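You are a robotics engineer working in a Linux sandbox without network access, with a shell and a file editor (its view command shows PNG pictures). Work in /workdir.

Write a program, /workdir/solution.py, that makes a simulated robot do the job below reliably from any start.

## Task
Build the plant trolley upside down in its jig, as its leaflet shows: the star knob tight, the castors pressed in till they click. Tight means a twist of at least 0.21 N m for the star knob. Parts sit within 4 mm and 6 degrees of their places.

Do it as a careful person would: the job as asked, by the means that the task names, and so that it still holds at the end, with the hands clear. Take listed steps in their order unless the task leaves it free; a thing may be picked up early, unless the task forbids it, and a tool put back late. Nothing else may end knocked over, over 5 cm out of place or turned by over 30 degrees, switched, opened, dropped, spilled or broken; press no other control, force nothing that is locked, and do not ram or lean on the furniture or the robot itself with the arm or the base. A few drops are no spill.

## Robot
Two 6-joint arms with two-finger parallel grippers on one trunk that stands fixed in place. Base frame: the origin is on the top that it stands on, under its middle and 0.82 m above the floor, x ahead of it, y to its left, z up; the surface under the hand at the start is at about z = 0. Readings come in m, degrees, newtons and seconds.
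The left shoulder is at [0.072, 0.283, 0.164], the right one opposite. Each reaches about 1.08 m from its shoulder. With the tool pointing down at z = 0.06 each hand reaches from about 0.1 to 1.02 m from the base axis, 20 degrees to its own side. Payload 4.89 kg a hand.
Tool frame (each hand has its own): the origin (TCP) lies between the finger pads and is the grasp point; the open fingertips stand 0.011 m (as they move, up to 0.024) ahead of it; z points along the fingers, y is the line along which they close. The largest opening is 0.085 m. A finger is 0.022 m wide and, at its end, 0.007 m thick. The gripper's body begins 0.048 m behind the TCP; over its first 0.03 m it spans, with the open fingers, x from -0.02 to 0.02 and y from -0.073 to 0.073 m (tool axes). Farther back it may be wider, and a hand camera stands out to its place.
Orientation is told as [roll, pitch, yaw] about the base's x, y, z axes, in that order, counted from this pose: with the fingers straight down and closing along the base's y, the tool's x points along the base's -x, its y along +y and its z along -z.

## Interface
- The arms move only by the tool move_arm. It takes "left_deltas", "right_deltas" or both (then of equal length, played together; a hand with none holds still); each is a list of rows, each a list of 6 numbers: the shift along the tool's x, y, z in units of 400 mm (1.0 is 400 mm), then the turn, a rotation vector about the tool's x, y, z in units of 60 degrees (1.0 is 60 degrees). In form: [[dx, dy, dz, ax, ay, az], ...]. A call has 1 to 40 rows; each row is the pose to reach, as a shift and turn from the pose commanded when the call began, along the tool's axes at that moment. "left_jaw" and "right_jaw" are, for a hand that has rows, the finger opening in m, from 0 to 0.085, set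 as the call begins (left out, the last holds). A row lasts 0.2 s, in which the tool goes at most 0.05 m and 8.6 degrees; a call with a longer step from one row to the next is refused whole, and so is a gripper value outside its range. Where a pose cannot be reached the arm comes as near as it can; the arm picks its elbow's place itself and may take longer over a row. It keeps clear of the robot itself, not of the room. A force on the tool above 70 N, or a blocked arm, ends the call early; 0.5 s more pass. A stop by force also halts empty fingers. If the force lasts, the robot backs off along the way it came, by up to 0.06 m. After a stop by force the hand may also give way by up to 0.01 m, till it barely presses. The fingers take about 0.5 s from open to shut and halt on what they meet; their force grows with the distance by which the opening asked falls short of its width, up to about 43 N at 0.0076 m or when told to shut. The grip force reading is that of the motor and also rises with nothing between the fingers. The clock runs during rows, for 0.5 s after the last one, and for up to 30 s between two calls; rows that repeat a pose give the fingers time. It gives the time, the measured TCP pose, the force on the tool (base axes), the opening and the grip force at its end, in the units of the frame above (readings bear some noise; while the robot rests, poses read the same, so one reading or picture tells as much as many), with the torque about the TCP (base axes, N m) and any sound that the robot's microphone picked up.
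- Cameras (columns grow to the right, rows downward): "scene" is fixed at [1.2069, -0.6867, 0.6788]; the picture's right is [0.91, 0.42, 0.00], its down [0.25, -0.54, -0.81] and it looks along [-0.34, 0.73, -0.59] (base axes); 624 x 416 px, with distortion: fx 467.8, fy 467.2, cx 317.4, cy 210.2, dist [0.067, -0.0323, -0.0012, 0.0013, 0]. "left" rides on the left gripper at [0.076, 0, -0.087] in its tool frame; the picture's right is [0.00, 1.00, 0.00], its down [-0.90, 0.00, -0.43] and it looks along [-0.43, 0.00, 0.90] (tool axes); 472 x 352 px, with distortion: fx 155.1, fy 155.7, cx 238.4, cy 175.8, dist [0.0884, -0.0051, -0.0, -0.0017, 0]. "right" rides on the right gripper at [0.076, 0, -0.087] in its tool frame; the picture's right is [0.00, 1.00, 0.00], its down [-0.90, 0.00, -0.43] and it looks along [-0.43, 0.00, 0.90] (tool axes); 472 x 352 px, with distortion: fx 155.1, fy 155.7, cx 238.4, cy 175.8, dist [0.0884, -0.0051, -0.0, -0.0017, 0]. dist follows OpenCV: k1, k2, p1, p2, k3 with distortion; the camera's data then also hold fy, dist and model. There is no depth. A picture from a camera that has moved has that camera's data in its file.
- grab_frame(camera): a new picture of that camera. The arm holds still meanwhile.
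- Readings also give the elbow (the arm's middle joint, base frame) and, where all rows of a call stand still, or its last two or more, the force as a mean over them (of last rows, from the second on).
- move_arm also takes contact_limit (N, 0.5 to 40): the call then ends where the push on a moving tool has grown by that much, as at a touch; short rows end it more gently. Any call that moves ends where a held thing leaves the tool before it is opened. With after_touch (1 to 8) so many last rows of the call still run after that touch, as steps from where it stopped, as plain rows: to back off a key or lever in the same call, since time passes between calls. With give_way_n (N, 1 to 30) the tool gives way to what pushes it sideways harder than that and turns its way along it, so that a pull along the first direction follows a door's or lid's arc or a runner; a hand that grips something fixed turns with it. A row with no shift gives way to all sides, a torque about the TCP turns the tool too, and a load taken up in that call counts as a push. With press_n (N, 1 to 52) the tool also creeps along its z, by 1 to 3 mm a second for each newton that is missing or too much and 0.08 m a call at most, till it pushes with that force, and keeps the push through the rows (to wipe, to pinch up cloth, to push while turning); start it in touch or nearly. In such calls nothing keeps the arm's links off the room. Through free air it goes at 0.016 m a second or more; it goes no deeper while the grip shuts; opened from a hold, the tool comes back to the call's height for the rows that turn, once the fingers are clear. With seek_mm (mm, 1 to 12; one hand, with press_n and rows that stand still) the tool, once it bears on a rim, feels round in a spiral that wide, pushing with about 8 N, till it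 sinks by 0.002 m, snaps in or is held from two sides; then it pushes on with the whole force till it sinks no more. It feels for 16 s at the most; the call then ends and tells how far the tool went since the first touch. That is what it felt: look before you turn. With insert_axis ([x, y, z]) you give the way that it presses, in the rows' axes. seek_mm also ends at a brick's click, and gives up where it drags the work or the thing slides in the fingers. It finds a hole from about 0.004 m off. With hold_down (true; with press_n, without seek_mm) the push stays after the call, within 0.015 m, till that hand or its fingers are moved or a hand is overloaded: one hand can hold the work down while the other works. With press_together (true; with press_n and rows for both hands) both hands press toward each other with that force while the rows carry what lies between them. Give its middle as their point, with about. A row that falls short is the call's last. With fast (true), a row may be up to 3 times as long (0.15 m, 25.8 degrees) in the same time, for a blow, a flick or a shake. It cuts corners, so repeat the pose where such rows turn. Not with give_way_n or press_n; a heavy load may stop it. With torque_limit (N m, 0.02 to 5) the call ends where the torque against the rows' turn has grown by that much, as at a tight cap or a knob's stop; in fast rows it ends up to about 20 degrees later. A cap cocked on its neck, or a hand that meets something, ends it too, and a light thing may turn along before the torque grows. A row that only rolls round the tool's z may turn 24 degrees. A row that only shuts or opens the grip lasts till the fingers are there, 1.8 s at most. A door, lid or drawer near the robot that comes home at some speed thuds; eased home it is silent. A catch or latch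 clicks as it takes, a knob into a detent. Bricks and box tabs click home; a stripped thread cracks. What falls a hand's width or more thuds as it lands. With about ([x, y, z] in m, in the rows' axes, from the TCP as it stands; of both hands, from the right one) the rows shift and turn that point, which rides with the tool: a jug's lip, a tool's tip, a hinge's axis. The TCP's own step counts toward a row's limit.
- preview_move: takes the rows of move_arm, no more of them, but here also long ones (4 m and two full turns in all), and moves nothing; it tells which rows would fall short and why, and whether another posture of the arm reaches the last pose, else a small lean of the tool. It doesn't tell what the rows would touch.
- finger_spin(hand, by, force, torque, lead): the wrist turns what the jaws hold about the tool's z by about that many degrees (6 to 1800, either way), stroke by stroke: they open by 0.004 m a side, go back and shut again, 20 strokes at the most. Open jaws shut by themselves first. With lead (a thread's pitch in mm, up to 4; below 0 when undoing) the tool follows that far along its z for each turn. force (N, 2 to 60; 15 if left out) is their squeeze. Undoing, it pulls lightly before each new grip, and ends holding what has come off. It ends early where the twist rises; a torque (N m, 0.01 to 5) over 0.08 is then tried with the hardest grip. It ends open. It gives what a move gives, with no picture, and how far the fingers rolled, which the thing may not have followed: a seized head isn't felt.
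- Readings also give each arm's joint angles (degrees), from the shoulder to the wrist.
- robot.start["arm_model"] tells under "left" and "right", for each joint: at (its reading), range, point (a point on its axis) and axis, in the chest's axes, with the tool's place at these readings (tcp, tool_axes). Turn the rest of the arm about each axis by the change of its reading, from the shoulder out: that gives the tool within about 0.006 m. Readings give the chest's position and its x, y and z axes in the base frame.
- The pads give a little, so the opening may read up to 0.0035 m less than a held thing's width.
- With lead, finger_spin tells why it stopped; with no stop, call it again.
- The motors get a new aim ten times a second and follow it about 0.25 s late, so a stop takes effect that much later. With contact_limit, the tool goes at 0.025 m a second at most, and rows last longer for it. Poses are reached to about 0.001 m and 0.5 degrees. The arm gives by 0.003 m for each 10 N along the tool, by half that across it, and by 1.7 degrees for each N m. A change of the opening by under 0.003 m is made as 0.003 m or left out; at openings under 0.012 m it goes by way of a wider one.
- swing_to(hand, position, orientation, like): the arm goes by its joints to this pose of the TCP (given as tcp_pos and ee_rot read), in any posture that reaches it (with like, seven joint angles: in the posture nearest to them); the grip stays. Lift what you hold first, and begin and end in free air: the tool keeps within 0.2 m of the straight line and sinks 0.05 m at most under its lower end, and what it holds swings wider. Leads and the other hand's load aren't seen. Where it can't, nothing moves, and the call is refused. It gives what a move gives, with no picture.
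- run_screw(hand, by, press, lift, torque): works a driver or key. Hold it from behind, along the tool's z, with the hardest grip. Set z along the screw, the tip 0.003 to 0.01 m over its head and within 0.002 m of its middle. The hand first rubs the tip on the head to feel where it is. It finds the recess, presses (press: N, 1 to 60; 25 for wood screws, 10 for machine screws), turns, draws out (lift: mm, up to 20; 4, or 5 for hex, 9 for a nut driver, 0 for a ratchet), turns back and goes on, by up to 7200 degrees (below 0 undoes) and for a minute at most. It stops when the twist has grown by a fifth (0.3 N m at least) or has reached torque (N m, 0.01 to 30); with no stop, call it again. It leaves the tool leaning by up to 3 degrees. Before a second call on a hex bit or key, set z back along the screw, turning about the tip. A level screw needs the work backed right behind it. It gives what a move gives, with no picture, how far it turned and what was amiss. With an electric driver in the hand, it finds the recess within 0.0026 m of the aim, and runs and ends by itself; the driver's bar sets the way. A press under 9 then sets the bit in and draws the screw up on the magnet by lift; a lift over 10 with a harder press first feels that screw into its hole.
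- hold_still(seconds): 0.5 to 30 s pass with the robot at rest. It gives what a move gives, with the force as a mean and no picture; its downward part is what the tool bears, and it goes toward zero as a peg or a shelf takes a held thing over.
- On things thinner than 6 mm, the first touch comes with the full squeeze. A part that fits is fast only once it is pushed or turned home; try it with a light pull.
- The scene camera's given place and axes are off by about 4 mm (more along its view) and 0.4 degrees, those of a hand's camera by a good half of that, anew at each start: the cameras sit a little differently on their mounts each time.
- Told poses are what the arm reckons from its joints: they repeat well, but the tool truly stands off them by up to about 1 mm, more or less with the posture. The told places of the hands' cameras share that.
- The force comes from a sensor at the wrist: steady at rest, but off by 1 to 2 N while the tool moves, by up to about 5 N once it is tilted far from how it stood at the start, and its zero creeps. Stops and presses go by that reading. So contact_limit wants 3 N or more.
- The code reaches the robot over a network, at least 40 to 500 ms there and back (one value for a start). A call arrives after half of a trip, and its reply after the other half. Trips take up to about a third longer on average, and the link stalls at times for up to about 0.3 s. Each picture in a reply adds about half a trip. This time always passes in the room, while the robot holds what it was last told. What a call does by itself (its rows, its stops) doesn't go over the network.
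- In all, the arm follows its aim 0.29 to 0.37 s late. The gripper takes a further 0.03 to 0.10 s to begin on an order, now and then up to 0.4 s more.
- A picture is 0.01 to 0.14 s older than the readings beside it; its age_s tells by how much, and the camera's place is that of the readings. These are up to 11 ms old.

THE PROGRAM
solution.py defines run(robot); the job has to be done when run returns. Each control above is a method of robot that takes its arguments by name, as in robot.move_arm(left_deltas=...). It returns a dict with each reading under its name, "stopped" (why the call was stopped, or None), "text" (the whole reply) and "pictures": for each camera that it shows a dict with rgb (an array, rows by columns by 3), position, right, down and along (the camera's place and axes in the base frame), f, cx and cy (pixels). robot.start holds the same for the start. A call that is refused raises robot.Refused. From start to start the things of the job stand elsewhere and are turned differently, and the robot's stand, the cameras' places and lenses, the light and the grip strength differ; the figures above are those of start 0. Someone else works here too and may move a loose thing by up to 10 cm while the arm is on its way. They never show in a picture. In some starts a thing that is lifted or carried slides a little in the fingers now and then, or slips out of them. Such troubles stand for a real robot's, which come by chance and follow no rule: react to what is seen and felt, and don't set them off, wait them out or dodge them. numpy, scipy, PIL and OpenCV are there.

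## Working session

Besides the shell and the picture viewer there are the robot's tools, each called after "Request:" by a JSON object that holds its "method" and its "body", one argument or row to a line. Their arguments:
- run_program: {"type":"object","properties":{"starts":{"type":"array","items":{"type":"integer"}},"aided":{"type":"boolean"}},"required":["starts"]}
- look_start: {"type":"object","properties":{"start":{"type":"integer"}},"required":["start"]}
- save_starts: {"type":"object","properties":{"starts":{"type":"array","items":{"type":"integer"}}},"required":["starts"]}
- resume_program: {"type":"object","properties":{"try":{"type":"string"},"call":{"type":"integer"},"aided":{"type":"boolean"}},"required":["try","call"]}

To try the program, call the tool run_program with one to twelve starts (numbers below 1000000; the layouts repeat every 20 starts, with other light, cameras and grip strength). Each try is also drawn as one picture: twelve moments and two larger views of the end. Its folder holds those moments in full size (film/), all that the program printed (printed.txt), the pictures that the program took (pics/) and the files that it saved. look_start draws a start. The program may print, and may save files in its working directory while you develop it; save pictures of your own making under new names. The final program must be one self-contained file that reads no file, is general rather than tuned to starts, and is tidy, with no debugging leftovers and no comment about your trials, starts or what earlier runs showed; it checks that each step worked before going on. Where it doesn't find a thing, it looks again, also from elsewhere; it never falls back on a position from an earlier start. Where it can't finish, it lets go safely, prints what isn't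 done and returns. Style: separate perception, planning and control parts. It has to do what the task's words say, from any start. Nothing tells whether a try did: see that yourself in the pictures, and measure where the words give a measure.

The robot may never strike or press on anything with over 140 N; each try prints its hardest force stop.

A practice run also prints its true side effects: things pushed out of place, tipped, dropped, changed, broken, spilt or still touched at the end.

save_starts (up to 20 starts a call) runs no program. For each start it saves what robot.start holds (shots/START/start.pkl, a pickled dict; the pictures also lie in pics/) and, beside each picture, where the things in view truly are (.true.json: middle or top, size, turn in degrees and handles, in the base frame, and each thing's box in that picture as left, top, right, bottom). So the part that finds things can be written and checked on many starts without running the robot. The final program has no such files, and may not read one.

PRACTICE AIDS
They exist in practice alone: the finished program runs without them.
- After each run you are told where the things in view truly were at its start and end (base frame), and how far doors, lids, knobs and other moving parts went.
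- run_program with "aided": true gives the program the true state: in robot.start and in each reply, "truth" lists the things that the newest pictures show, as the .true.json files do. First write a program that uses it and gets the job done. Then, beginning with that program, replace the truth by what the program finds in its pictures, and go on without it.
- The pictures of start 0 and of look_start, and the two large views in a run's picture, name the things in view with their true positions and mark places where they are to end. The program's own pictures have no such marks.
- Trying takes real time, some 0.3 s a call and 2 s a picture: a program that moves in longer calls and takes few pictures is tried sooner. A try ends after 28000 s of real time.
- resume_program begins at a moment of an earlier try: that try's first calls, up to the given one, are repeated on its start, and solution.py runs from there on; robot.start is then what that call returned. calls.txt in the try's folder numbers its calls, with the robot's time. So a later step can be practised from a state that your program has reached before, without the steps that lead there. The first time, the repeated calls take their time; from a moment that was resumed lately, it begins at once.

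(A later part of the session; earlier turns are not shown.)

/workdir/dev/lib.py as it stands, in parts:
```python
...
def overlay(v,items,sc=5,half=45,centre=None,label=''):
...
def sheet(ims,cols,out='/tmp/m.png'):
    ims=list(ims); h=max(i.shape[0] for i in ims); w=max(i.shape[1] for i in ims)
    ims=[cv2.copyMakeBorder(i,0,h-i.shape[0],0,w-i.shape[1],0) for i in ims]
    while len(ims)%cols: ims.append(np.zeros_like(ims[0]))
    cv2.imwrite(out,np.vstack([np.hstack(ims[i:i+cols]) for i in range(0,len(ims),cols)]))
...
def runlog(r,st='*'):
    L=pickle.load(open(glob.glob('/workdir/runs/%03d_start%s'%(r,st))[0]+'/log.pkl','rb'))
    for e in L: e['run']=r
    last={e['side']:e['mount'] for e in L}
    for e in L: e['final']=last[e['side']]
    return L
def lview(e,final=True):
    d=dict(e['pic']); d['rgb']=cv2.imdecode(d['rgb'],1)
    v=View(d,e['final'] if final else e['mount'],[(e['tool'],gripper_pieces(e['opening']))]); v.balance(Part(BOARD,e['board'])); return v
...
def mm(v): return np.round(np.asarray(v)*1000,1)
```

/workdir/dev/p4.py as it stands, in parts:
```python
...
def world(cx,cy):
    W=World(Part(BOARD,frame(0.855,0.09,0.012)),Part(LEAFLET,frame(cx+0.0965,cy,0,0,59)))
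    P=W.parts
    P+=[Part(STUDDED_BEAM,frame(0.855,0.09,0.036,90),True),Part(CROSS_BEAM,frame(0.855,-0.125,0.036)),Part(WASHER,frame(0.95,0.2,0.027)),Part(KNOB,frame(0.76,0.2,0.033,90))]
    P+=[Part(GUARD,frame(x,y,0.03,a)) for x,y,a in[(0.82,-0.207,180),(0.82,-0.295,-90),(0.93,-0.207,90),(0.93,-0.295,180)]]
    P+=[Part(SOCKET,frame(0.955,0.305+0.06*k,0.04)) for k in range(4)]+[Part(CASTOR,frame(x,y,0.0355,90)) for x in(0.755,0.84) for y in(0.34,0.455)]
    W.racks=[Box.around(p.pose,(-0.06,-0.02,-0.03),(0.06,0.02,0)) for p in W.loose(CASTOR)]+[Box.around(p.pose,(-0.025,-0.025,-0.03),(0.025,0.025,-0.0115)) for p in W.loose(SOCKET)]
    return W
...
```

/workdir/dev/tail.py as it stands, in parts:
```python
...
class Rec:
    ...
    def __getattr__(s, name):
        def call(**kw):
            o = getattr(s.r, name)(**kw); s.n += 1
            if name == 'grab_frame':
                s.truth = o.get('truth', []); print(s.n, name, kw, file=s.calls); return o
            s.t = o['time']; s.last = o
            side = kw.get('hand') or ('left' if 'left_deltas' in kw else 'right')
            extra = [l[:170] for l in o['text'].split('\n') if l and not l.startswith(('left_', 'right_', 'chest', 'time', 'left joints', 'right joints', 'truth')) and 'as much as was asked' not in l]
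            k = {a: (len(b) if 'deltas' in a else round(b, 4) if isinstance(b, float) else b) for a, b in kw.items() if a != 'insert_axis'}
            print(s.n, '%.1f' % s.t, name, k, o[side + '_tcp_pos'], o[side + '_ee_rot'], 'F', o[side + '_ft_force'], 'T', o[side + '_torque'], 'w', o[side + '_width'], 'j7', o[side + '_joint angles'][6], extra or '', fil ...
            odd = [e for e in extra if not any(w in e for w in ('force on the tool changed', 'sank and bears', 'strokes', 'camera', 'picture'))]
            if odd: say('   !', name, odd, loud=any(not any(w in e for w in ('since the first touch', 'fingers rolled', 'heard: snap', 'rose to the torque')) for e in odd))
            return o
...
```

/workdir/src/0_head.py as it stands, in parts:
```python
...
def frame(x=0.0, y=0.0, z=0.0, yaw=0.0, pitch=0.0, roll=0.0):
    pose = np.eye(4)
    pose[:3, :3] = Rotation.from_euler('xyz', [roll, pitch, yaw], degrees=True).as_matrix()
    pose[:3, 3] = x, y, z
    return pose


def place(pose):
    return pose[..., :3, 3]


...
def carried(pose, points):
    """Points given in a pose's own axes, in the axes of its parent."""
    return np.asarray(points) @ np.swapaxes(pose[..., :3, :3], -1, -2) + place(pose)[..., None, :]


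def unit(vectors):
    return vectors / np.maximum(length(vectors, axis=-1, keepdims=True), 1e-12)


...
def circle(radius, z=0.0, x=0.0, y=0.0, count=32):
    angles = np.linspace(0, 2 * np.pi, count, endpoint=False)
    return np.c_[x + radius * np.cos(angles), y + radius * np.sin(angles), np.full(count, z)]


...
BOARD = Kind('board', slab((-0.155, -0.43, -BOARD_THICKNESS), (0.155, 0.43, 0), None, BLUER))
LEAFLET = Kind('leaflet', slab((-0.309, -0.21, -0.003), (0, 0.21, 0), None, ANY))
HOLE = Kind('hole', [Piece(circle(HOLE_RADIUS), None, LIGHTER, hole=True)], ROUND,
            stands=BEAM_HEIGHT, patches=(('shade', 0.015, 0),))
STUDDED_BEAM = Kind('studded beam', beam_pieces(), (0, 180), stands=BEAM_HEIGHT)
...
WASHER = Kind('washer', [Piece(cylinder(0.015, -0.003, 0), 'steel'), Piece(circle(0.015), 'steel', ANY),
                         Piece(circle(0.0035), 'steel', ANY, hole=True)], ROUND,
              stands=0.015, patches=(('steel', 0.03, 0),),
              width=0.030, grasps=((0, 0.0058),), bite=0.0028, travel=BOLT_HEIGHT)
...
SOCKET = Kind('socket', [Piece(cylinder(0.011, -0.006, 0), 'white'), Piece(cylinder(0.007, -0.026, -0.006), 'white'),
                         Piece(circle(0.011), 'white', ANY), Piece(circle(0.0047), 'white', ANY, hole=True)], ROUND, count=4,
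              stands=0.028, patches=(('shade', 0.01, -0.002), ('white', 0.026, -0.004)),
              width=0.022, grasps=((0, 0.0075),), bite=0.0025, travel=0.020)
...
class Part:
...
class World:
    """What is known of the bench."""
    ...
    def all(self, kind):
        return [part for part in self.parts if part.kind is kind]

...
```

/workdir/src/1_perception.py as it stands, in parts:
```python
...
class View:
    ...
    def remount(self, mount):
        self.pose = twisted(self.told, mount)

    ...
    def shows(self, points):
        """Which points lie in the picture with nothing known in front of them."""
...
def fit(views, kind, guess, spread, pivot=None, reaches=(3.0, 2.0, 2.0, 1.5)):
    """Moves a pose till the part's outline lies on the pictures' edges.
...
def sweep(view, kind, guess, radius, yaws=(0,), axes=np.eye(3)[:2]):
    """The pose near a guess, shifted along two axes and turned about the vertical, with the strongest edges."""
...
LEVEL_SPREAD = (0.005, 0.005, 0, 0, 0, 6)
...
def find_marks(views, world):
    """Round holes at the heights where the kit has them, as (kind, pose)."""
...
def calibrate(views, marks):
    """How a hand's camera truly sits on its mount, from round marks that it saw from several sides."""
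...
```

```bash
cd /workdir/runs && sed -i "s/'strokes', 'camera', 'picture'))\]/'strokes', 'camera', 'picture', 'stops so far'))]/" ../dev/tail.py; grep -v "stops so far: 1, the hardest at 70 N'\]$" 014_start100/log.txt | sed -n '1,200p' | cut -c1-190 | awk '/pick socket/{f=1} f' | head -32; grep -n "stops so far" 014_start100/trace.txt | head -1 | cut -c1-400
```

```text
[198 594] == pick socket left [954.3 307.3  40. ]
[202 605] sight socket True 1.00 moved [-0.2 -0.8  0. ] -0.0 true-est [ 0.9 -1.6 -0. ] dyaw 0 dtilt 0
[205 610]    ! move_arm ['stops so far: 1, the hardest at 70 N', 'stopped in row 1 (left hand): the force on the tool passed its limit at 70 N (the readings are from after the stop); the com
[206 612] gripped w 0.0236
[208 614] held socket 0.10 shift [0. 0. 0.] turn [ 0. -0.  0.] true-est [ 31.5 169.  -55.8] dyaw 0 dtilt -0
[208 614] sight end guard True 1.00 moved [ 0.3 -0.1  0. ] 0.2 true-est [ 0.9 -2.  -0. ] dyaw -1 dtilt 0
[210 617] hover miss [-0.3 -0.6 -0. ] [-0.3 -0.2  0.1] lean 21
[211 620] lowered [ 0.1 -0.2 -3.7]
[215 624] sight socket False 0.01 moved [0. 0. 0.] 0.0 true-est [-14.  212.8  -5. ] dyaw 0 dtilt 0
[215 624] == pick socket left [954.2 426.9  40. ]
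[217 627] sight socket True 1.00 moved [ 0.2 -0.6  0. ] -0.1 true-est [ 0.6 -1.3 -0. ] dyaw 0 dtilt 0
[221 634] gripped w 0.0228
[223 637] held socket 0.72 shift [-0.1 -0.3  0. ] turn [ 0. -0.  0.] true-est [ 0.5 -1.1  0.1] dyaw 0 dtilt -0
[223 637] sight end guard True 0.99 moved [ 0.8 -0.3  0. ] 0.1 true-est [ 0.2 -1.9 -0. ] dyaw 0 dtilt -0
[225 640] hover miss [-0.2  0.1  0.1] [-0.   0.   0.1] lean 4
[226 642] lowered [ 0.1  0.1 -0.2]
[230 646] sight socket True 1.00 moved [ 0.3 -0.   0. ] -0.1 true-est [ 0.5 -1.5 -0. ] dyaw 0 dtilt -0
[230 646] == pick socket left [954.2 487.   40. ]
[232 650] sight socket True 1.00 moved [ 0.5 -0.6  0. ] 0.0 true-est [ 0.3 -1.5  0. ] dyaw 0 dtilt 0
[236 657] gripped w 0.0228
[238 661] held socket 0.64 shift [-0.4 -0.2  0. ] turn [ 0. -0.  0.] true-est [ 0.4 -0.9 -0.4] dyaw 0 dtilt 1
[238 661] sight end guard True 1.00 moved [-0.4  2.2  0. ] 0.3 true-est [ 0.4 -1.4 -0. ] dyaw -1 dtilt 0
[240 664] hover miss [ 0.1 -0.4 -0.1] [ 0.  -0.2 -0.2] lean 4
[241 667] lowered [ 0.1 -0.2  0.2]
[245 671] sight socket True 1.00 moved [0.2 0.1 0. ] -0.0 true-est [ 0.6 -2.  -0. ] dyaw 0 dtilt 0
[245 671] == pick socket left [953.8 367.   40. ]
[247 674] sight socket True 1.00 moved [ 0.7 -0.4  0. ] -0.1 true-est [ 0.5 -1.6  0. ] dyaw 0 dtilt 0
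[251 682] gripped w 0.0228
[253 685] held socket 0.77 shift [-0.4 -0.1 -0. ] turn [-0.  0. -0.] true-est [ 1.3 -1.  -0.1] dyaw 0 dtilt -0
[253 685] sight end guard True 1.00 moved [-0.9  2.7  0. ] 0.3 true-est [ 0.3 -2.2 -0. ] dyaw 0 dtilt -0
[255 689] hover miss [-0.3 -0.3  0.4] [-0.1  0.1 -0.1] lean 8
[256 692] lowered [ 0.1 -0.5  0.3]
205:205 610.5 move_arm {'left_deltas': 2, 'left_jaw': 0.0} [0.9507, 0.3097, 0.0641] [-0.1, 20.6, 149.9] F [-0.7, 0.0, 5.9] T [-0.03, -0.05, 0.07] w 0.024 j7 147.0 ['stops so far: 1, the hardest at 70 N', 'stopped in row 1 (left hand): the force on the tool passed its limit at 70 N (the readings are from after the stop); the commanded pose is now the measured one']
```

```bash
cd /workdir/runs && tail -22 014_start101/log.txt | cut -c1-200; tail -22 014_start101/trace.txt | cut -c1-260; head -12 014_start102/log.txt | cut -c1-200
```

```text
[288 713]    ! move_arm ['heard: snap']
[288 713] press True F [-4.1  1.8 30.7] sank 1.7
[293 718] sight castor True 0.93 moved [-0.6 -0.   0. ] 0.6 true-est [ 1.5 -1.   0.8] dyaw -1 dtilt -0
[293 718] == pick castor left [838.1 341.4  35.5]
[296 725] sight castor True 0.92 moved [ 1.2 -1.4  0. ] 1.5 true-est [1.9 0.5 0.8] dyaw -1 dtilt 0
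[300 734] gripped w 0.0384
[302 738] held castor 0.79 shift [-1.3  0.5 -0.1] turn [ 0. -0.  0.] true-est [-0.5  0.2  0.7] dyaw 1 dtilt 2
[302 738] sight socket True 1.00 moved [-0.6 -1.4  0. ] -0.0 true-est [ 1.7 -0.7 -0. ] dyaw 0 dtilt -0
[304 741] hover miss [-0.  -0.1 -0. ] [0.2 0.  0. ] lean 0
[306 747]    ! move_arm ['the left tool went since the first touch: [0.0015, -0.0006, -0.0183]']
[306 747] lowered [ 2.  -0.9  1. ]
[310 751]    ! move_arm ['heard: snap']
[310 751] press True F [-2.7  3.7 21. ] sank 1.6
[315 757] sight castor True 0.64 moved [ 0.6 -0.1  0. ] 0.7 true-est [ 1.2 -0.4  0.8] dyaw 0 dtilt -0
[315 757] == pick castor left [753.7 340.2  35.5]
[317 761] sight castor True 0.92 moved [0.6 0.4 0. ] 0.0 true-est [ 1.6 -0.2  0.8] dyaw 0 dtilt 0
[321 769] gripped w 0.038
[323 772] held castor 0.33 shift [0. 0. 0.] turn [-0.  0. -0.] true-est [ -0.1   0.9 -22.4] dyaw -0 dtilt 5
[323 772] sight socket True 1.00 moved [-0. -1.  0.] -0.0 true-est [ 1.5 -0.4 -0. ] dyaw 0 dtilt -0
[325 776] recover: the left hand fell short
[325 776] FAILED Stuck('the left hand fell short')
[328 776] real 1172 s
307 748.2 move_arm {'left_deltas': 1} [0.7291, 0.0886, 0.0819] [-0.4, -1.5, -0.3] F [-1.3, 0.8, 6.8] T [-0.05, 0.07, 0.05] w 0.0384 j7 15.7 
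308 749.2 move_arm {'left_deltas': 1} [0.7289, 0.0888, 0.0817] [-0.4, -1.5, -0.3] F [-3.1, 1.6, 12.4] T [-0.07, 0.03, 0.05] w 0.0384 j7 15.7 
309 750.2 move_arm {'left_deltas': 1} [0.7288, 0.0888, 0.0814] [-0.4, -1.9, -0.3] F [-3.6, 0.5, 17.6] T [0.04, -0.11, 0.04] w 0.0384 j7 15.7 
310 751.2 move_arm {'left_deltas': 1} [0.7284, 0.089, 0.0807] [-0.5, -1.6, -0.1] F [-2.7, 3.7, 21.0] T [-0.11, 0.11, 0.12] w 0.038 j7 15.8 ['heard: snap']
311 752.5 move_arm {'left_deltas': 2} [0.7285, 0.089, 0.0808] [-0.5, -1.5, -0.1] F [0.0, 0.5, 1.7] T [-0.18, -0.09, 0.13] w 0.038 j7 15.8 
312 754.0 move_arm {'left_deltas': 2, 'left_jaw': 0.056} [0.7285, 0.0889, 0.0805] [-0.3, -1.1, -0.2] F [0.5, 0.0, -0.3] T [0.02, 0.08, 0.04] w 0.0557 j7 15.8 
313 755.4 move_arm {'left_deltas': 3} [0.7284, 0.0893, 0.1249] [-0.3, -1.1, -0.2] F [0.0, -0.2, -0.7] T [0.05, 0.01, 0.01] w 0.0557 j7 15.8 
314 756.7 move_arm {'left_deltas': 2} [0.7689, 0.0907, 0.1512] [-0.1, 0.2, -0.2] F [0.0, 0.0, -0.1] T [0.01, 0.01, 0.04] w 0.0557 j7 14.8 
315 grab_frame {'camera': 'left'}
316 760.8 move_arm {'left_deltas': 14, 'left_jaw': 0.056} [0.754, 0.411, 0.1325] [0.0, 13.9, 89.9] F [0.4, 1.1, 0.4] T [-0.11, 0.07, 0.02] w 0.0557 j7 74.4 
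317 grab_frame {'camera': 'left'}
318 762.6 move_arm {'left_deltas': 3} [0.7549, 0.3551, 0.1159] [0.0, 13.7, 89.8] F [0.3, 1.4, 0.1] T [-0.19, 0.09, 0.03] w 0.0557 j7 79.0 
319 765.6 move_arm {'left_deltas': 11, 'contact_limit': 5.0} [0.755, 0.3556, 0.0746] [0.0, 13.8, 89.8] F [0.6, 0.6, 0.5] T [-0.03, 0.09, 0.04] w 0.0557 j7 78.9 
320 767.4 move_arm {'left_deltas': 2, 'left_jaw': 0.0} [0.7547, 0.3557, 0.0748] [-0.3, 14.0, 89.8] F [2.9, -0.8, 2.5] T [-0.14, 0.01, 0.08] w 0.038 j7 78.9 
321 768.8 move_arm {'left_deltas': 3} [0.7547, 0.3557, 0.1158] [-0.1, 13.8, 89.8] F [0.5, 0.9, -0.7] T [-0.1, 0.1, 0.0] w 0.038 j7 78.9 
322 772.5 move_arm {'left_deltas': 14} [0.8544, 0.0418, 0.1451] [-0.4, 12.1, 90.1] F [0.2, 1.0, 0.2] T [-0.1, 0.04, 0.06] w 0.038 j7 104.0 
323 grab_frame {'camera': 'left'}
324 774.5 move_arm {'left_deltas': 4} [0.8552, -0.0108, 0.122] [-0.4, 11.4, 90.2] F [-1.4, 7.2, 9.8] T [0.22, 0.19, 0.03] w 0.038 j7 107.6 
325 775.5 move_arm {'left_deltas': 1} [0.8553, -0.0119, 0.1219] [-0.5, 11.7, 90.1] F [-3.7, 7.7, 25.7] T [0.15, 0.42, 0.0] w 0.038 j7 107.5 
326 grab_frame {'camera': 'left'}
327 grab_frame {'camera': 'right'}
328 grab_frame {'camera': 'scene'}
[27 59] mount [ 1.  -1.3  2.1] [0.09, 0.11, 0.07] (26, 0.1091666697074345)
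[34 75] mount [ 1.4 -2.1 -0.5] [0.06, 0.04, 0.02] (3, 0.0026361955702327577)
[34 75] stock False [('studded beam', [0.855, 0.088], 90), ('cross beam', [0.855, -0.125], 0), ('washer', [0.945, 0.198], 0), ('star knob', [0.76, 0.198], 0), ('end guard', [0.821, -0.209], 180), ('en
[58 143] stock True [('studded beam', [0.855, 0.088], 90), ('cross beam', [0.855, -0.125], 0), ('washer', [0.945, 0.198], 0), ('star knob', [0.76, 0.198], 0), ('end guard', [0.821, -0.209], 180), ('en
[58 143] board [852.2  89.2  12. ] leaflet [678.6  70.2   0. ] 0.9
[58 143] == pick cross beam right [ 855.3 -125.    36. ]
[61 182] sight cross beam True 0.96 moved [-0.2 -0.9  0. ] 0.0 true-est [-0.2  1.  -0. ] dyaw -0 dtilt 0
[65 189] gripped w 0.0441
[67 191] held cross beam 0.92 shift [ 0.7  2.1 -0.1] turn [ 0.  -0.1  0.2] true-est [-0.5  1.3  0.8] dyaw 0 dtilt -0
[67 191] sight studded beam True 0.65 moved [1.1 1.  0. ] -0.2 true-est [-0.6  0.7 -0. ] dyaw -0 dtilt -0
[69 194] hover miss [-0.6  0.4  0.3] [-0.2  0.1 -0.2] lean 4
[71 201]    ! move_arm ['the right tool went since the first touch: [0.0004, -0.0017, -0.0115]']
```

```bash
cd /workdir/dev && sed -n 200,207p ../runs/014_start100/trace.txt | cut -c1-230; cat > q11.py <<'EOF'
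from lib import *
L=runlog(14,102); ims=[]
print([(e['n'],e['side'][0],e['tag']) for e in L])
for e in L:
    if e['side']=='left' and (e['n']<36 and e['n']>9 and len(ims)<7 or e['n']==85):
        v=lview(e); im=np.clip(v.rgb,0,255).astype(np.uint8)[...,::-1].copy(); cv2.putText(im,str(e['n']),(3,14),0,0.5,(255,0,255)); ims.append(im)
sheet(ims,4)
EOF
python3 q11.py
```

```text
200 603.6 move_arm {'left_deltas': 20, 'left_jaw': 0.04} [0.8849, 0.3531, 0.1185] [-4.4, 17.9, 135.8] F [-0.8, -0.1, 0.8] T [0.01, -0.09, 0.06] w 0.0399 j7 130.0 
201 604.9 move_arm {'left_deltas': 2} [0.8977, 0.3404, 0.1113] [0.0, 19.9, 150.0] F [-0.5, -0.4, 0.7] T [0.06, -0.04, 0.06] w 0.0399 j7 144.5 
202 grab_frame {'camera': 'left'}
203 607.1 move_arm {'left_deltas': 4} [0.9507, 0.3093, 0.0763] [0.0, 19.9, 149.9] F [-1.2, -0.3, 0.7] T [0.06, -0.15, 0.08] w 0.0399 j7 147.0 
204 609.0 move_arm {'left_deltas': 5, 'contact_limit': 5.0} [0.9507, 0.3092, 0.0591] [0.0, 20.0, 149.9] F [-0.6, -0.3, 0.9] T [0.06, -0.05, 0.06] w 0.0399 j7 147.0 
205 610.5 move_arm {'left_deltas': 2, 'left_jaw': 0.0} [0.9507, 0.3097, 0.0641] [-0.1, 20.6, 149.9] F [-0.7, 0.0, 5.9] T [-0.03, -0.05, 0.07] w 0.024 j7 147.0 ['stops so far: 1, the hardest at 70 N', 'stopped in row 1 (left hand):
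206 612.0 move_arm {'left_deltas': 3} [0.949, 0.3095, 0.1064] [-0.1, 20.5, 149.9] F [-1.0, -0.1, 0.4] T [0.01, -0.13, 0.07] w 0.0236 j7 147.0 ['stops so far: 1, the hardest at 70 N']
207 614.0 move_arm {'left_deltas': 5} [0.9211, 0.1399, 0.1199] [0.1, 20.4, 135.8] F [-0.5, 0.2, 1.0] T [0.0, -0.05, 0.05] w 0.0236 j7 143.7 ['stops so far: 1, the hardest at 70 N']
[(3, 'r', 'overview'), (6, 'l', 'overview'), (8, 'l', 'overview'), (10, 'l', 'overview'), (13, 'l', 'overview'), (15, 'l', 'overview'), (18, 'r', 'overview'), (20, 'r', 'overview'), (23, 'r', 'calibrate'), (25, 'r', 'calibrate'), (27, 'r', 'calibrate'), (30, 'l', 'calibrate'), (32, 'l', 'calibrate'), (34, 'l', 'calibrate'), (37, 'r', 'overview'), (39, 'r', 'overview'), (42, 'l', 'overview'), (44, 'l', 'overview'), (46, 'l', 'overview'), (49, 'l', 'overview'), (51, 'l', 'overview'), (53, 'l', 'overview'), (56, 'r', 'overview'), (58, 'r', 'overview'), (61, 'r', 'pick'), (67, 'r', 'put'), (75, 'r', 'put'), (79, 'l', 'pick'), (85, 'l', 'put')]
```

View /tmp/m.png

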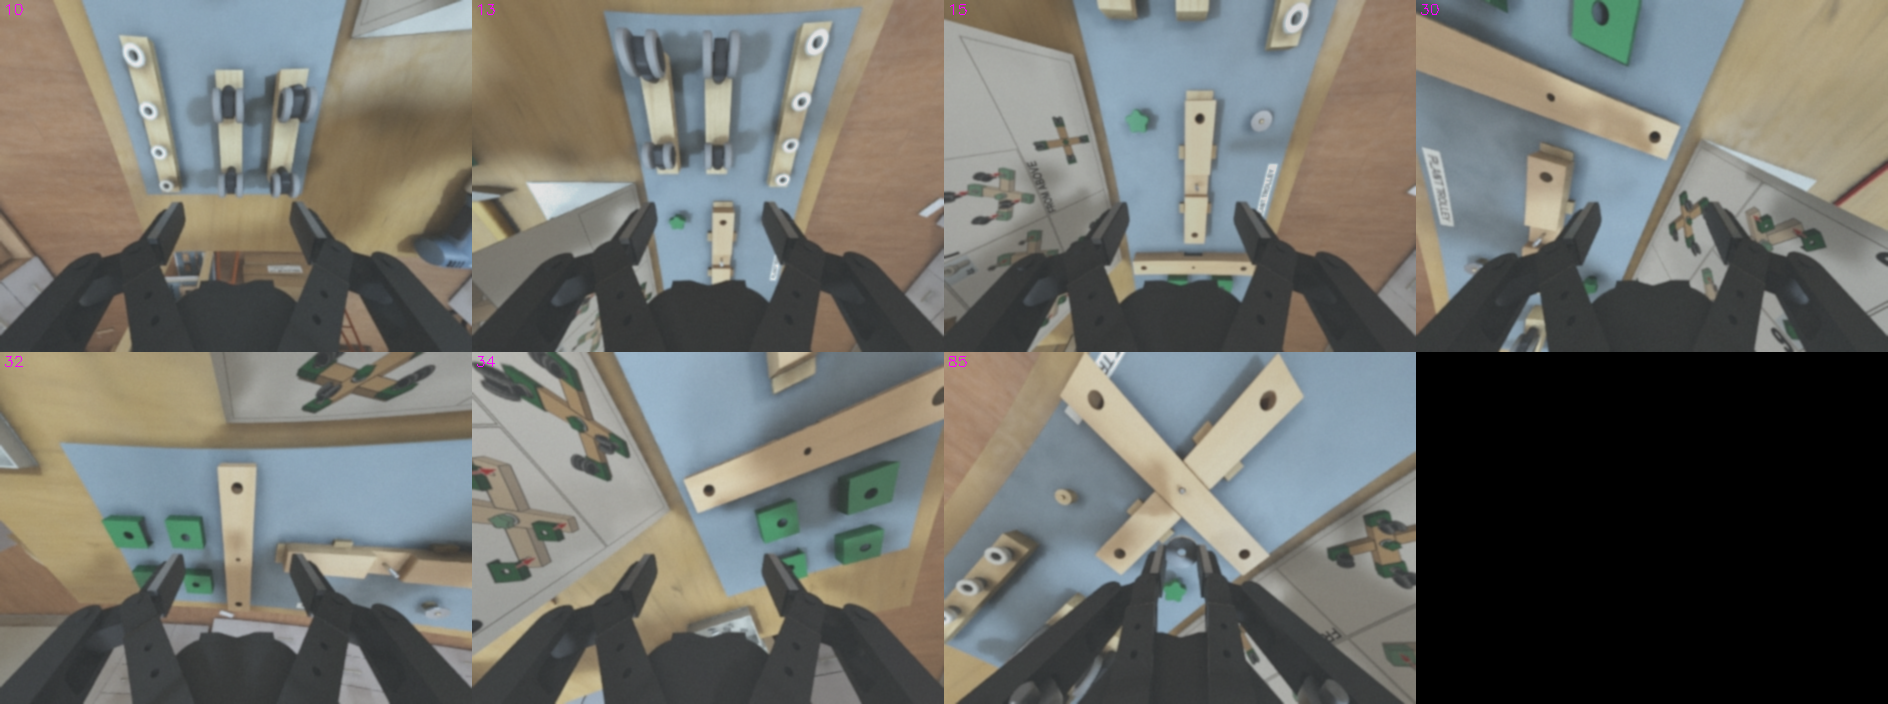

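```bash
cd /workdir/dev && cat > q12.py <<'EOF'
from lib import *
from p4 import world
T=world(0.59,0.1)
L=runlog(14,102)[:14]; e=L[0]; W=World(Part(BOARD,e['board']),Part(LEAFLET,e['leaflet'])); views=[lview(x,False) for x in L]
for v in views: v.remount(np.zeros(6))
marks=find_marks(views[:8],W); print([(k.name[0],mm(place(p)).tolist()) for k,p in marks])
for v,x in zip(views,L):
    if x['side']=='left':
        s=''
        for k,p in marks:
            if v.shows(carried(p,circle(0.02,count=8))).all() and unit(place(v.pose)-place(p))[2]>0.7:
                q,m=fit([v],k,sweep(v,k,frame(*place(p)),0.008),LEVEL_SPREAD); s+=' %s%.2f%s'%(k.name[0],m,mm(place(q)-place(p))[:2])
        print(x['n'],s)
print(calibrate([v for v,x in zip(views,L) if x['side']=='left'],marks))
EOF
python3 q12.py
```

```text
[('h', [822.2, -207.8, 30.0]), ('h', [933.6, -207.1, 30.0]), ('h', [822.4, -296.2, 30.0]), ('h', [933.7, -295.9, 30.0]), ('h', [740.9, -124.3, 36.0]), ('h', [975.0, -123.5, 36.0]), ('h', [856.9, -24.4, 36.0])]
6  h0.59[-2.3 -0.3]
8 
10 
13 
15 
30  h0.52[-4.6  1.9] h0.87[-6.4 -3. ]
32  h0.74[-3.3  2.5] h0.62[-1.  -3.2]
34  h0.71[-8.6 -0. ] h0.52[-6.8 -2.3]
(array([ 0.0014, -0.0021, -0.0005,  0.001 ,  0.0007,  0.0003]), 3, 0.0026361955702327577)
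```

```bash
cd /workdir/dev && cat > q13.py <<'EOF'
from lib import *
L=runlog(14,102); ims=[]
E={e['n']:e for e in L}
for n,k,p in ((6,HOLE,frame(0.855,-0.025,0.036)),(30,HOLE,frame(0.74,-0.125,0.036)),(32,HOLE,frame(0.82,-0.207,0.03)),(34,HOLE,frame(0.82,-0.207,0.03)),(10,SOCKET,frame(0.955,0.365,0.04)),(13,SOCKET,frame(0.955,0.425,0.04)),(79,WASHER,frame(0.95,0.2,0.027))):
    v=lview(E[n]); q,m=fit([v],k,sweep(v,k,p,0.008),LEVEL_SPREAD); ims.append(overlay(v,[(k,q)],10,20,label='%d %.2f'%(n,m)))
e=E[85]; v=lview(e); ims.append(overlay(v,[(WASHER,e['tool']@e['load'][1])],8,25))
q,m=fit([v],STUDDED_BEAM,frame(0.855,0.09,0.036,90),LEVEL_SPREAD); a=overlay(v,[(STUDDED_BEAM,q)],3,133,label='%.2f'%m,centre=np.array([236,130]))
v=lview(E[67]);q,m=fit([v],STUDDED_BEAM,frame(0.855,0.09,0.036,90),LEVEL_SPREAD); b=overlay(v,[(STUDDED_BEAM,q)],2,200,label='%.2f'%m,centre=np.array([236,176]))
sheet(ims,4); t=cv2.imread('/tmp/m.png'); sheet([a,b],2); u=cv2.imread('/tmp/m.png'); cv2.imwrite('/tmp/m.png',np.vstack([t,u[:600]]))
EOF
python3 q13.py
```

```text
(no output)
```

View /tmp/m.png

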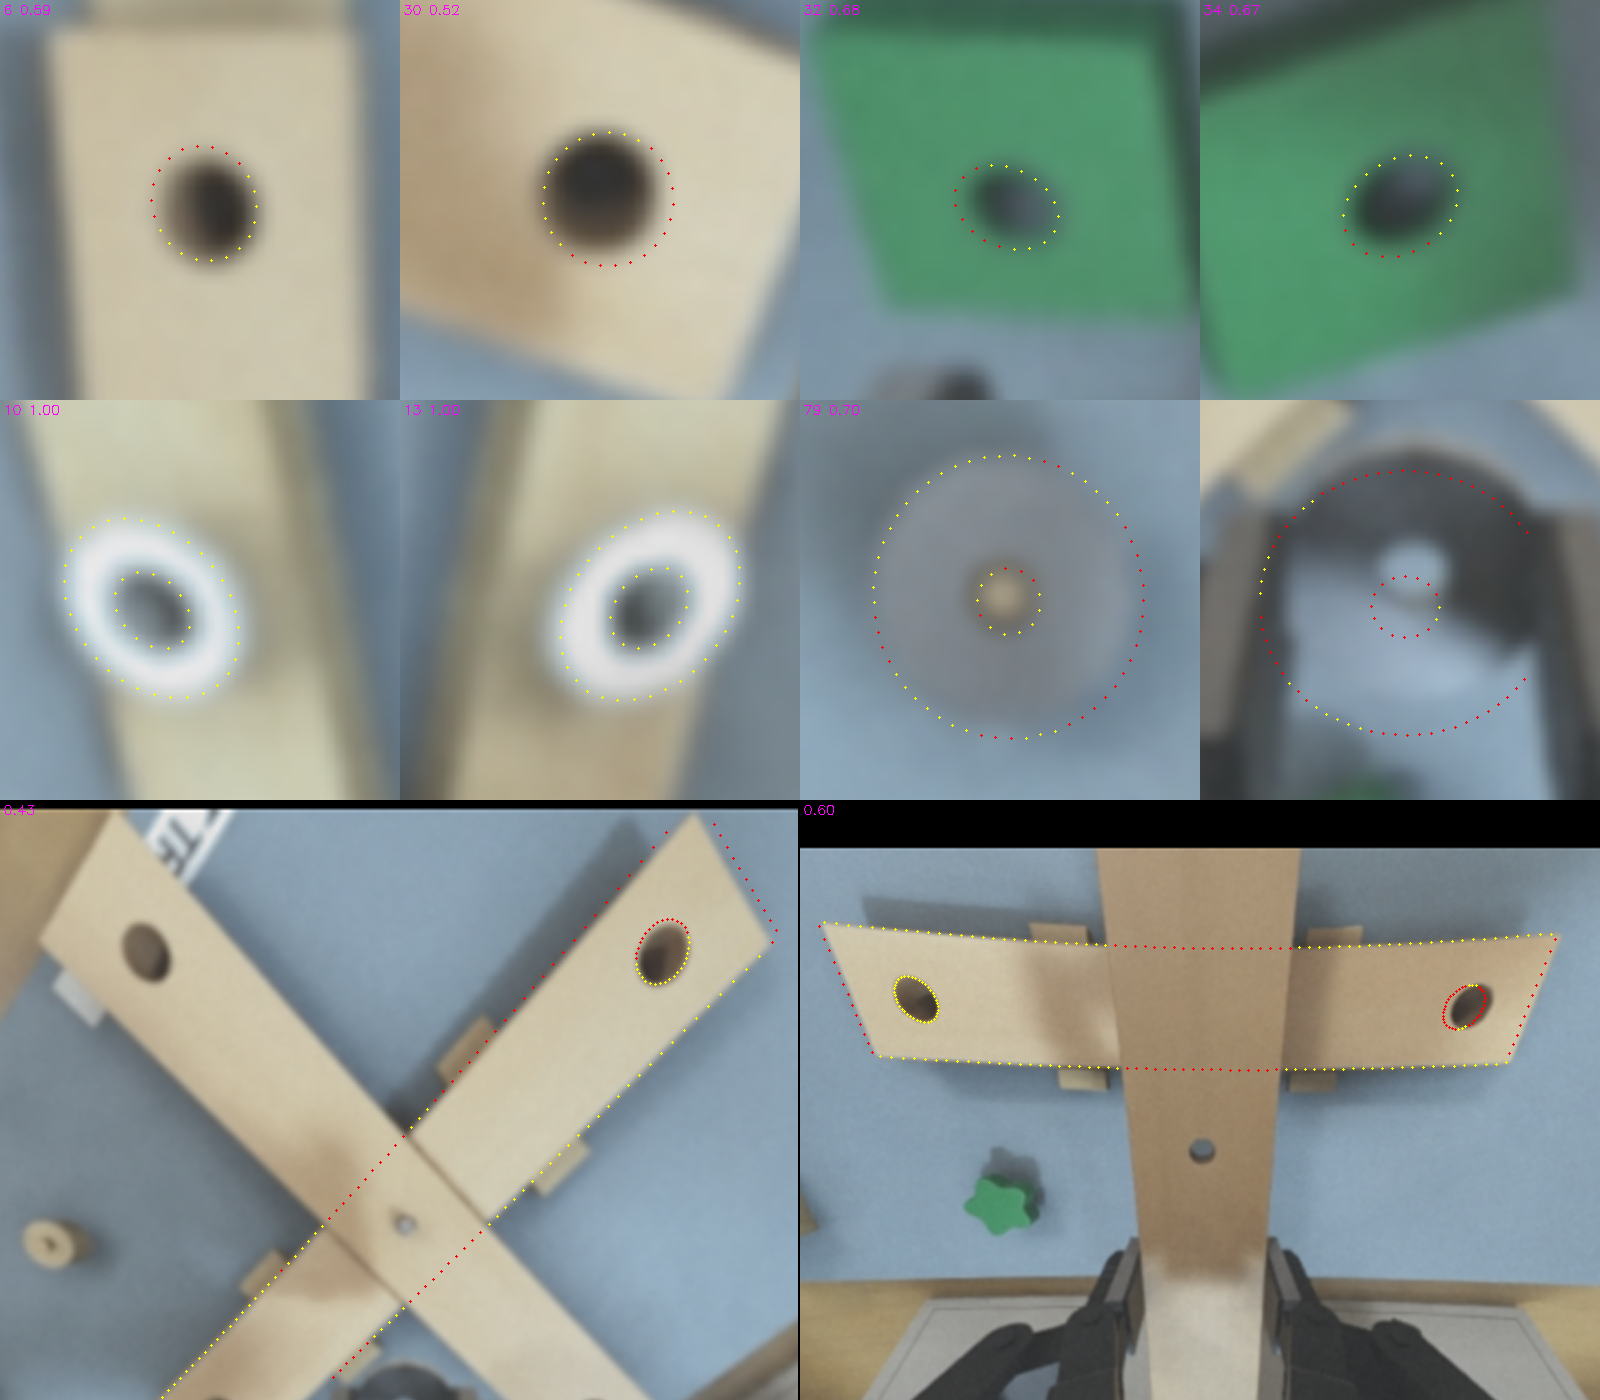

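```bash
cd /workdir/runs && grep -h "press " 014_*/log.txt | cut -c1-80 | tr '\n' ';'; echo; for s in 100 101 103; do echo == $s; grep -h -e mount 014_start$s/log.txt; grep -h -e held -e lowered -e "first touch" 014_start$s/log.txt | grep -v "stops so far: 1, the hardest at 70 N'\]$" | sed -e 's/\[[0-9]* [0-9]*\] //' -e 's/turn \[[^]]*\]//' -e "s/.*first touch.*/SEEK/" | tr -s ' ' | tr '\n' ' ' | sed 's/held/\n/g' | cut -c1-150; done
```

```text
[265 673] press True F [-5.9 -1.5 32.9] sank 2.0;[288 713] press True F [-4.1  1.8 30.7] sank 1.7;[310 751] press True F [-2.7  3.7 21. ] sank 1.6;[265 720] press True F [-1.1  1.7 24.5] sank 1.8;[289 761] press True F [-1.8  1.4 34.1] sank 1.6;[310 797] press True F [-4.1  1.7 20.8] sank 1.2;[330 831] press True F [ 0.4  0.  16.6] sank 1.2;
== 100
[27 65] mount [2.8 2.9 1.8] [-0.05, 0.21, -0.17] (24, 0.13323368199893082)
[34 82] mount [-0.2 -0.4  2.9] [-0.15, -0.19, -0.34] (14, 0.13141670194575283)

 cross beam 0.91 shift [ 0.7 0.9 -0.3] true-est [ 0.3 0.2 -0.2] dyaw -0 dtilt -0 SEEK SEEK lowered [-2.7 1.6 -0.4] 
 washer 0.75 shift [-0.3 0.1 0. ] true-est [ 1. -2. -0.1] dyaw 0 dtilt 1 SEEK lowered [-1.7 -0. 2.9] 
 star knob 0.15 shift [0. 0. 0.] true-est [-1. -0.6 0.3] dyaw 0 dtilt -0 SEEK  ! move_arm ['stopped in row 6 (right hand): the 
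 thing left the tool; the commanded pose is now the measured one'] 
 end guard 0.95 shift [ 1.9 -1.7 0.5] true-est [ 0.4 -1. -0.7] dyaw -0 dtilt -0 lowered [ 1.8 -0.4 0.4] 
 end guard 0.65 shift [ 1.5 -0.7 0.2] true-est [ 0.2 -2.2 0.2] dyaw -0 dtilt -0 SEEK lowered [ 0.3 1.4 -0.1] 
 end guard 0.72 shift [ 1. -0.8 -0.1] true-est [-0.1 1. -0. ] dyaw -1 dtilt -0 lowered [-1.6 0.1 0.2]  ! move_arm ['stopped in row 8 (right hand): the
 thing left the tool; the commanded pose is now the measured one'] 
 end guard 0.86 shift [-0.5 -1.4 -0.1] true-est [ 0.8 1.2 -0.3] dyaw 0 dtilt -0 lowered [ 0.2 -2.1 0.5] 
 socket 0.10 shift [0. 0. 0.] true-est [ 31.5 169. -55.8] dyaw 0 dtilt -0 lowered [ 0.1 -0.2 -3.7] 
 socket 0.72 shift [-0.1 -0.3 0. ] true-est [ 0.5 -1.1 0.1] dyaw 0 dtilt -0 lowered [ 0.1 0.1 -0.2] 
 socket 0.64 shift [-0.4 -0.2 0. ] true-est [ 0.4 -0.9 -0.4] dyaw 0 dtilt 1 lowered [ 0.1 -0.2 0.2] 
 socket 0.77 shift [-0.4 -0.1 -0. ] true-est [ 1.3 -1. -0.1] dyaw 0 dtilt -0 lowered [ 0.1 -0.5 0.3] 
 castor 0.90 shift [ 1.1 -2.1 0.2] true-est [ 1.5 -1.2 0.3] dyaw 0 dtilt -0 
== 101
[27 66] mount [ 1.7 -0.8 -2.3] [-0.06, -0.12, 0.1] (20, 0.11919425243713988)
[34 82] mount [ 1.3  0.2 -4.6] [0.07, -0.05, -0.13] (15, 0.05069716979684813)

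 cross beam 0.91 shift [0.6 1.5 0.3] true-est [-0.7 1. 0.1] dyaw 0 dtilt -0 lowered [-0.3 -0.1 -0.2] 
 washer 0.77 shift [0.5 1.1 0.1] true-est [ 2.2 -0.4 -0. ] dyaw 0 dtilt -0 lowered [ 0.4 -0.2 3. ] 
 star knob 0.24 shift [0. 0. 0.] true-est [-0.3 0. -0.9] dyaw 0 dtilt -0 SEEK 
 end guard 0.94 shift [-1.8 0.5 -0.1] true-est [ 2. -0.4 0.4] dyaw -0 dtilt -0 lowered [ 2.1 0. -0.4] 
 end guard 0.72 shift [-0.2 1.8 -0.1] true-est [ 1.3 0.7 -0.3] dyaw -0 dtilt -0 SEEK lowered [-0.3 1.6 0. ] 
 end guard 0.66 shift [ 1.6 -0.8 0.3] true-est [0.8 0.5 0.3] dyaw 1 dtilt -0 lowered [-1.8 0.2 -0.2] 
 end guard 0.63 shift [ 1.3 -0. 0.2] true-est [-0.7 1.2 0.2] dyaw 0 dtilt -0 lowered [ 0. -2.1 -0.5] 
 socket 0.81 shift [-0.5 0.6 -0. ] true-est [ 2.2 -0.9 0.6] dyaw 0 dtilt -0 lowered [-0.5 0.1 1.1] 
 socket 0.79 shift [-0. 0.7 0. ] true-est [ 0.8 -0.4 1.1] dyaw 0 dtilt -0 SEEK lowered [-0.4 -2.1 0.9] 
 socket 0.82 shift [0.4 0.7 0. ] true-est [1.5 0.8 0.5] dyaw 0 dtilt -0 lowered [0.8 0.3 1.4] 
 socket 0.84 shift [-0.8 0.8 -0. ] true-est [ 2. -0.4 -0.4] dyaw 0 dtilt 1 SEEK lowered [-0.7 -0.3 0.9] 
 castor 0.89 shift [-1.7 -0.2 -0.1] true-est [ 2.7 -0.1 1.2] dyaw -0 dtilt 1 lowered [-0.6 -0.5 0.8] 
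 castor 0.79 shift [-0.2 0.6 -0. ] true-est [ 1.2 -1. 0.8] dyaw 0 dtilt -0 lowered [-0. 0.5 1.1] 
 castor 0.79 shift [-1.3 0.5 -0.1] true-est [-0.5 0.2 0.7] dyaw 1 dtilt 2 SEEK lowered [ 2. -0.9 1. ] 
 castor 0.33 shift [0. 0. 0.] true-est [ -0.1 0.9 -22.4] dyaw -0 dtilt 5 
== 103
[27 69] mount [-3.6  1.1  1.5] [0.1, 0.21, -0.14] (24, 0.08470983107189056)
[34 86] mount [-2.3  1.4 -1.6] [-0.28, -0.1, 0.13] (10, 0.09145810891402562)

 cross beam 0.92 shift [-0. 0.1 0.4] true-est [-1.1 -0.4 0.2] dyaw -0 dtilt -1 lowered [-0.3 -0.3 0.1] 
 washer 0.95 shift [0.5 0.7 0. ] true-est [ 0.9 1.1 -0.1] dyaw 0 dtilt -0 SEEK lowered [-0.4 0.1 2. ] 
 star knob 0.49 shift [0. 0. 0.] true-est [ 0.3 2.1 -0.4] dyaw 0 dtilt -0 SEEK 
 end guard 0.93 shift [-2.2 1. -0.1] true-est [1.5 1. 0.4] dyaw -0 dtilt -0 lowered [ 2.3 -0.1 -0.6] 
 end guard 0.72 shift [1.5 1.2 0.2] true-est [ 0.4 1.2 -0.4] dyaw -0 dtilt -0 lowered [ 0.2 2.7 -0.2] 
 end guard 0.72 shift [-0.8 -0.2 0.1] true-est [-0.5 -0.1 -0.2] dyaw 0 dtilt -0 lowered [-1.8 -0.1 -0. ] 
 end guard 0.64 shift [ 0.2 -0.3 0. ] true-est [-0.3 -1.2 0.1] dyaw -0 dtilt -0 SEEK lowered [-0.3 -2.3 -0.1] 
 socket 0.91 shift [0.3 1.1 0. ] true-est [1.4 1. 0.3] dyaw 0 dtilt 2 SEEK lowered [-0.9 1. 0.7] 
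 socket 0.84 shift [-0.9 1.6 -0.1] true-est [0.9 1.1 1. ] dyaw 0 dtilt 5 lowered [-0.6 -0.4 1.1] 
 socket 0.55 shift [0. 1.1 0. ] true-est [1. 1.1 0.6] dyaw 0 dtilt 7 SEEK lowered [-1.3 -0.3 1.4] 
 socket 0.84 shift [-1.5 1.4 -0.1] true-est [1.1 1.1 0.8] dyaw 0 dtilt 5 SEEK lowered [-1.6 2.7 0.8] 
 castor 0.90 shift [-2.5 1.3 -0.2] true-est [1.8 1.5 1.7] dyaw 1 dtilt 1 lowered [ 0. -0.6 0.4] 
 castor 0.73 shift [-0.8 0.9 -0.1] true-est [0.6 0.4 1. ] dyaw -0 dtilt -0 lowered [-0.1 1.1 1. ] 
 castor 0.74 shift [ 0.8 -0.8 0.1] true-est [-0.7 0.7 0.5] dyaw -0 dtilt -0 lowered [0.4 0.5 0.8] 
 castor 0.80 shift [-0.7 0. -0. ] true-est [0.4 0.1 0.4] dyaw 1 dtilt 1 lowered [0.2 0.7 0.8] 
```

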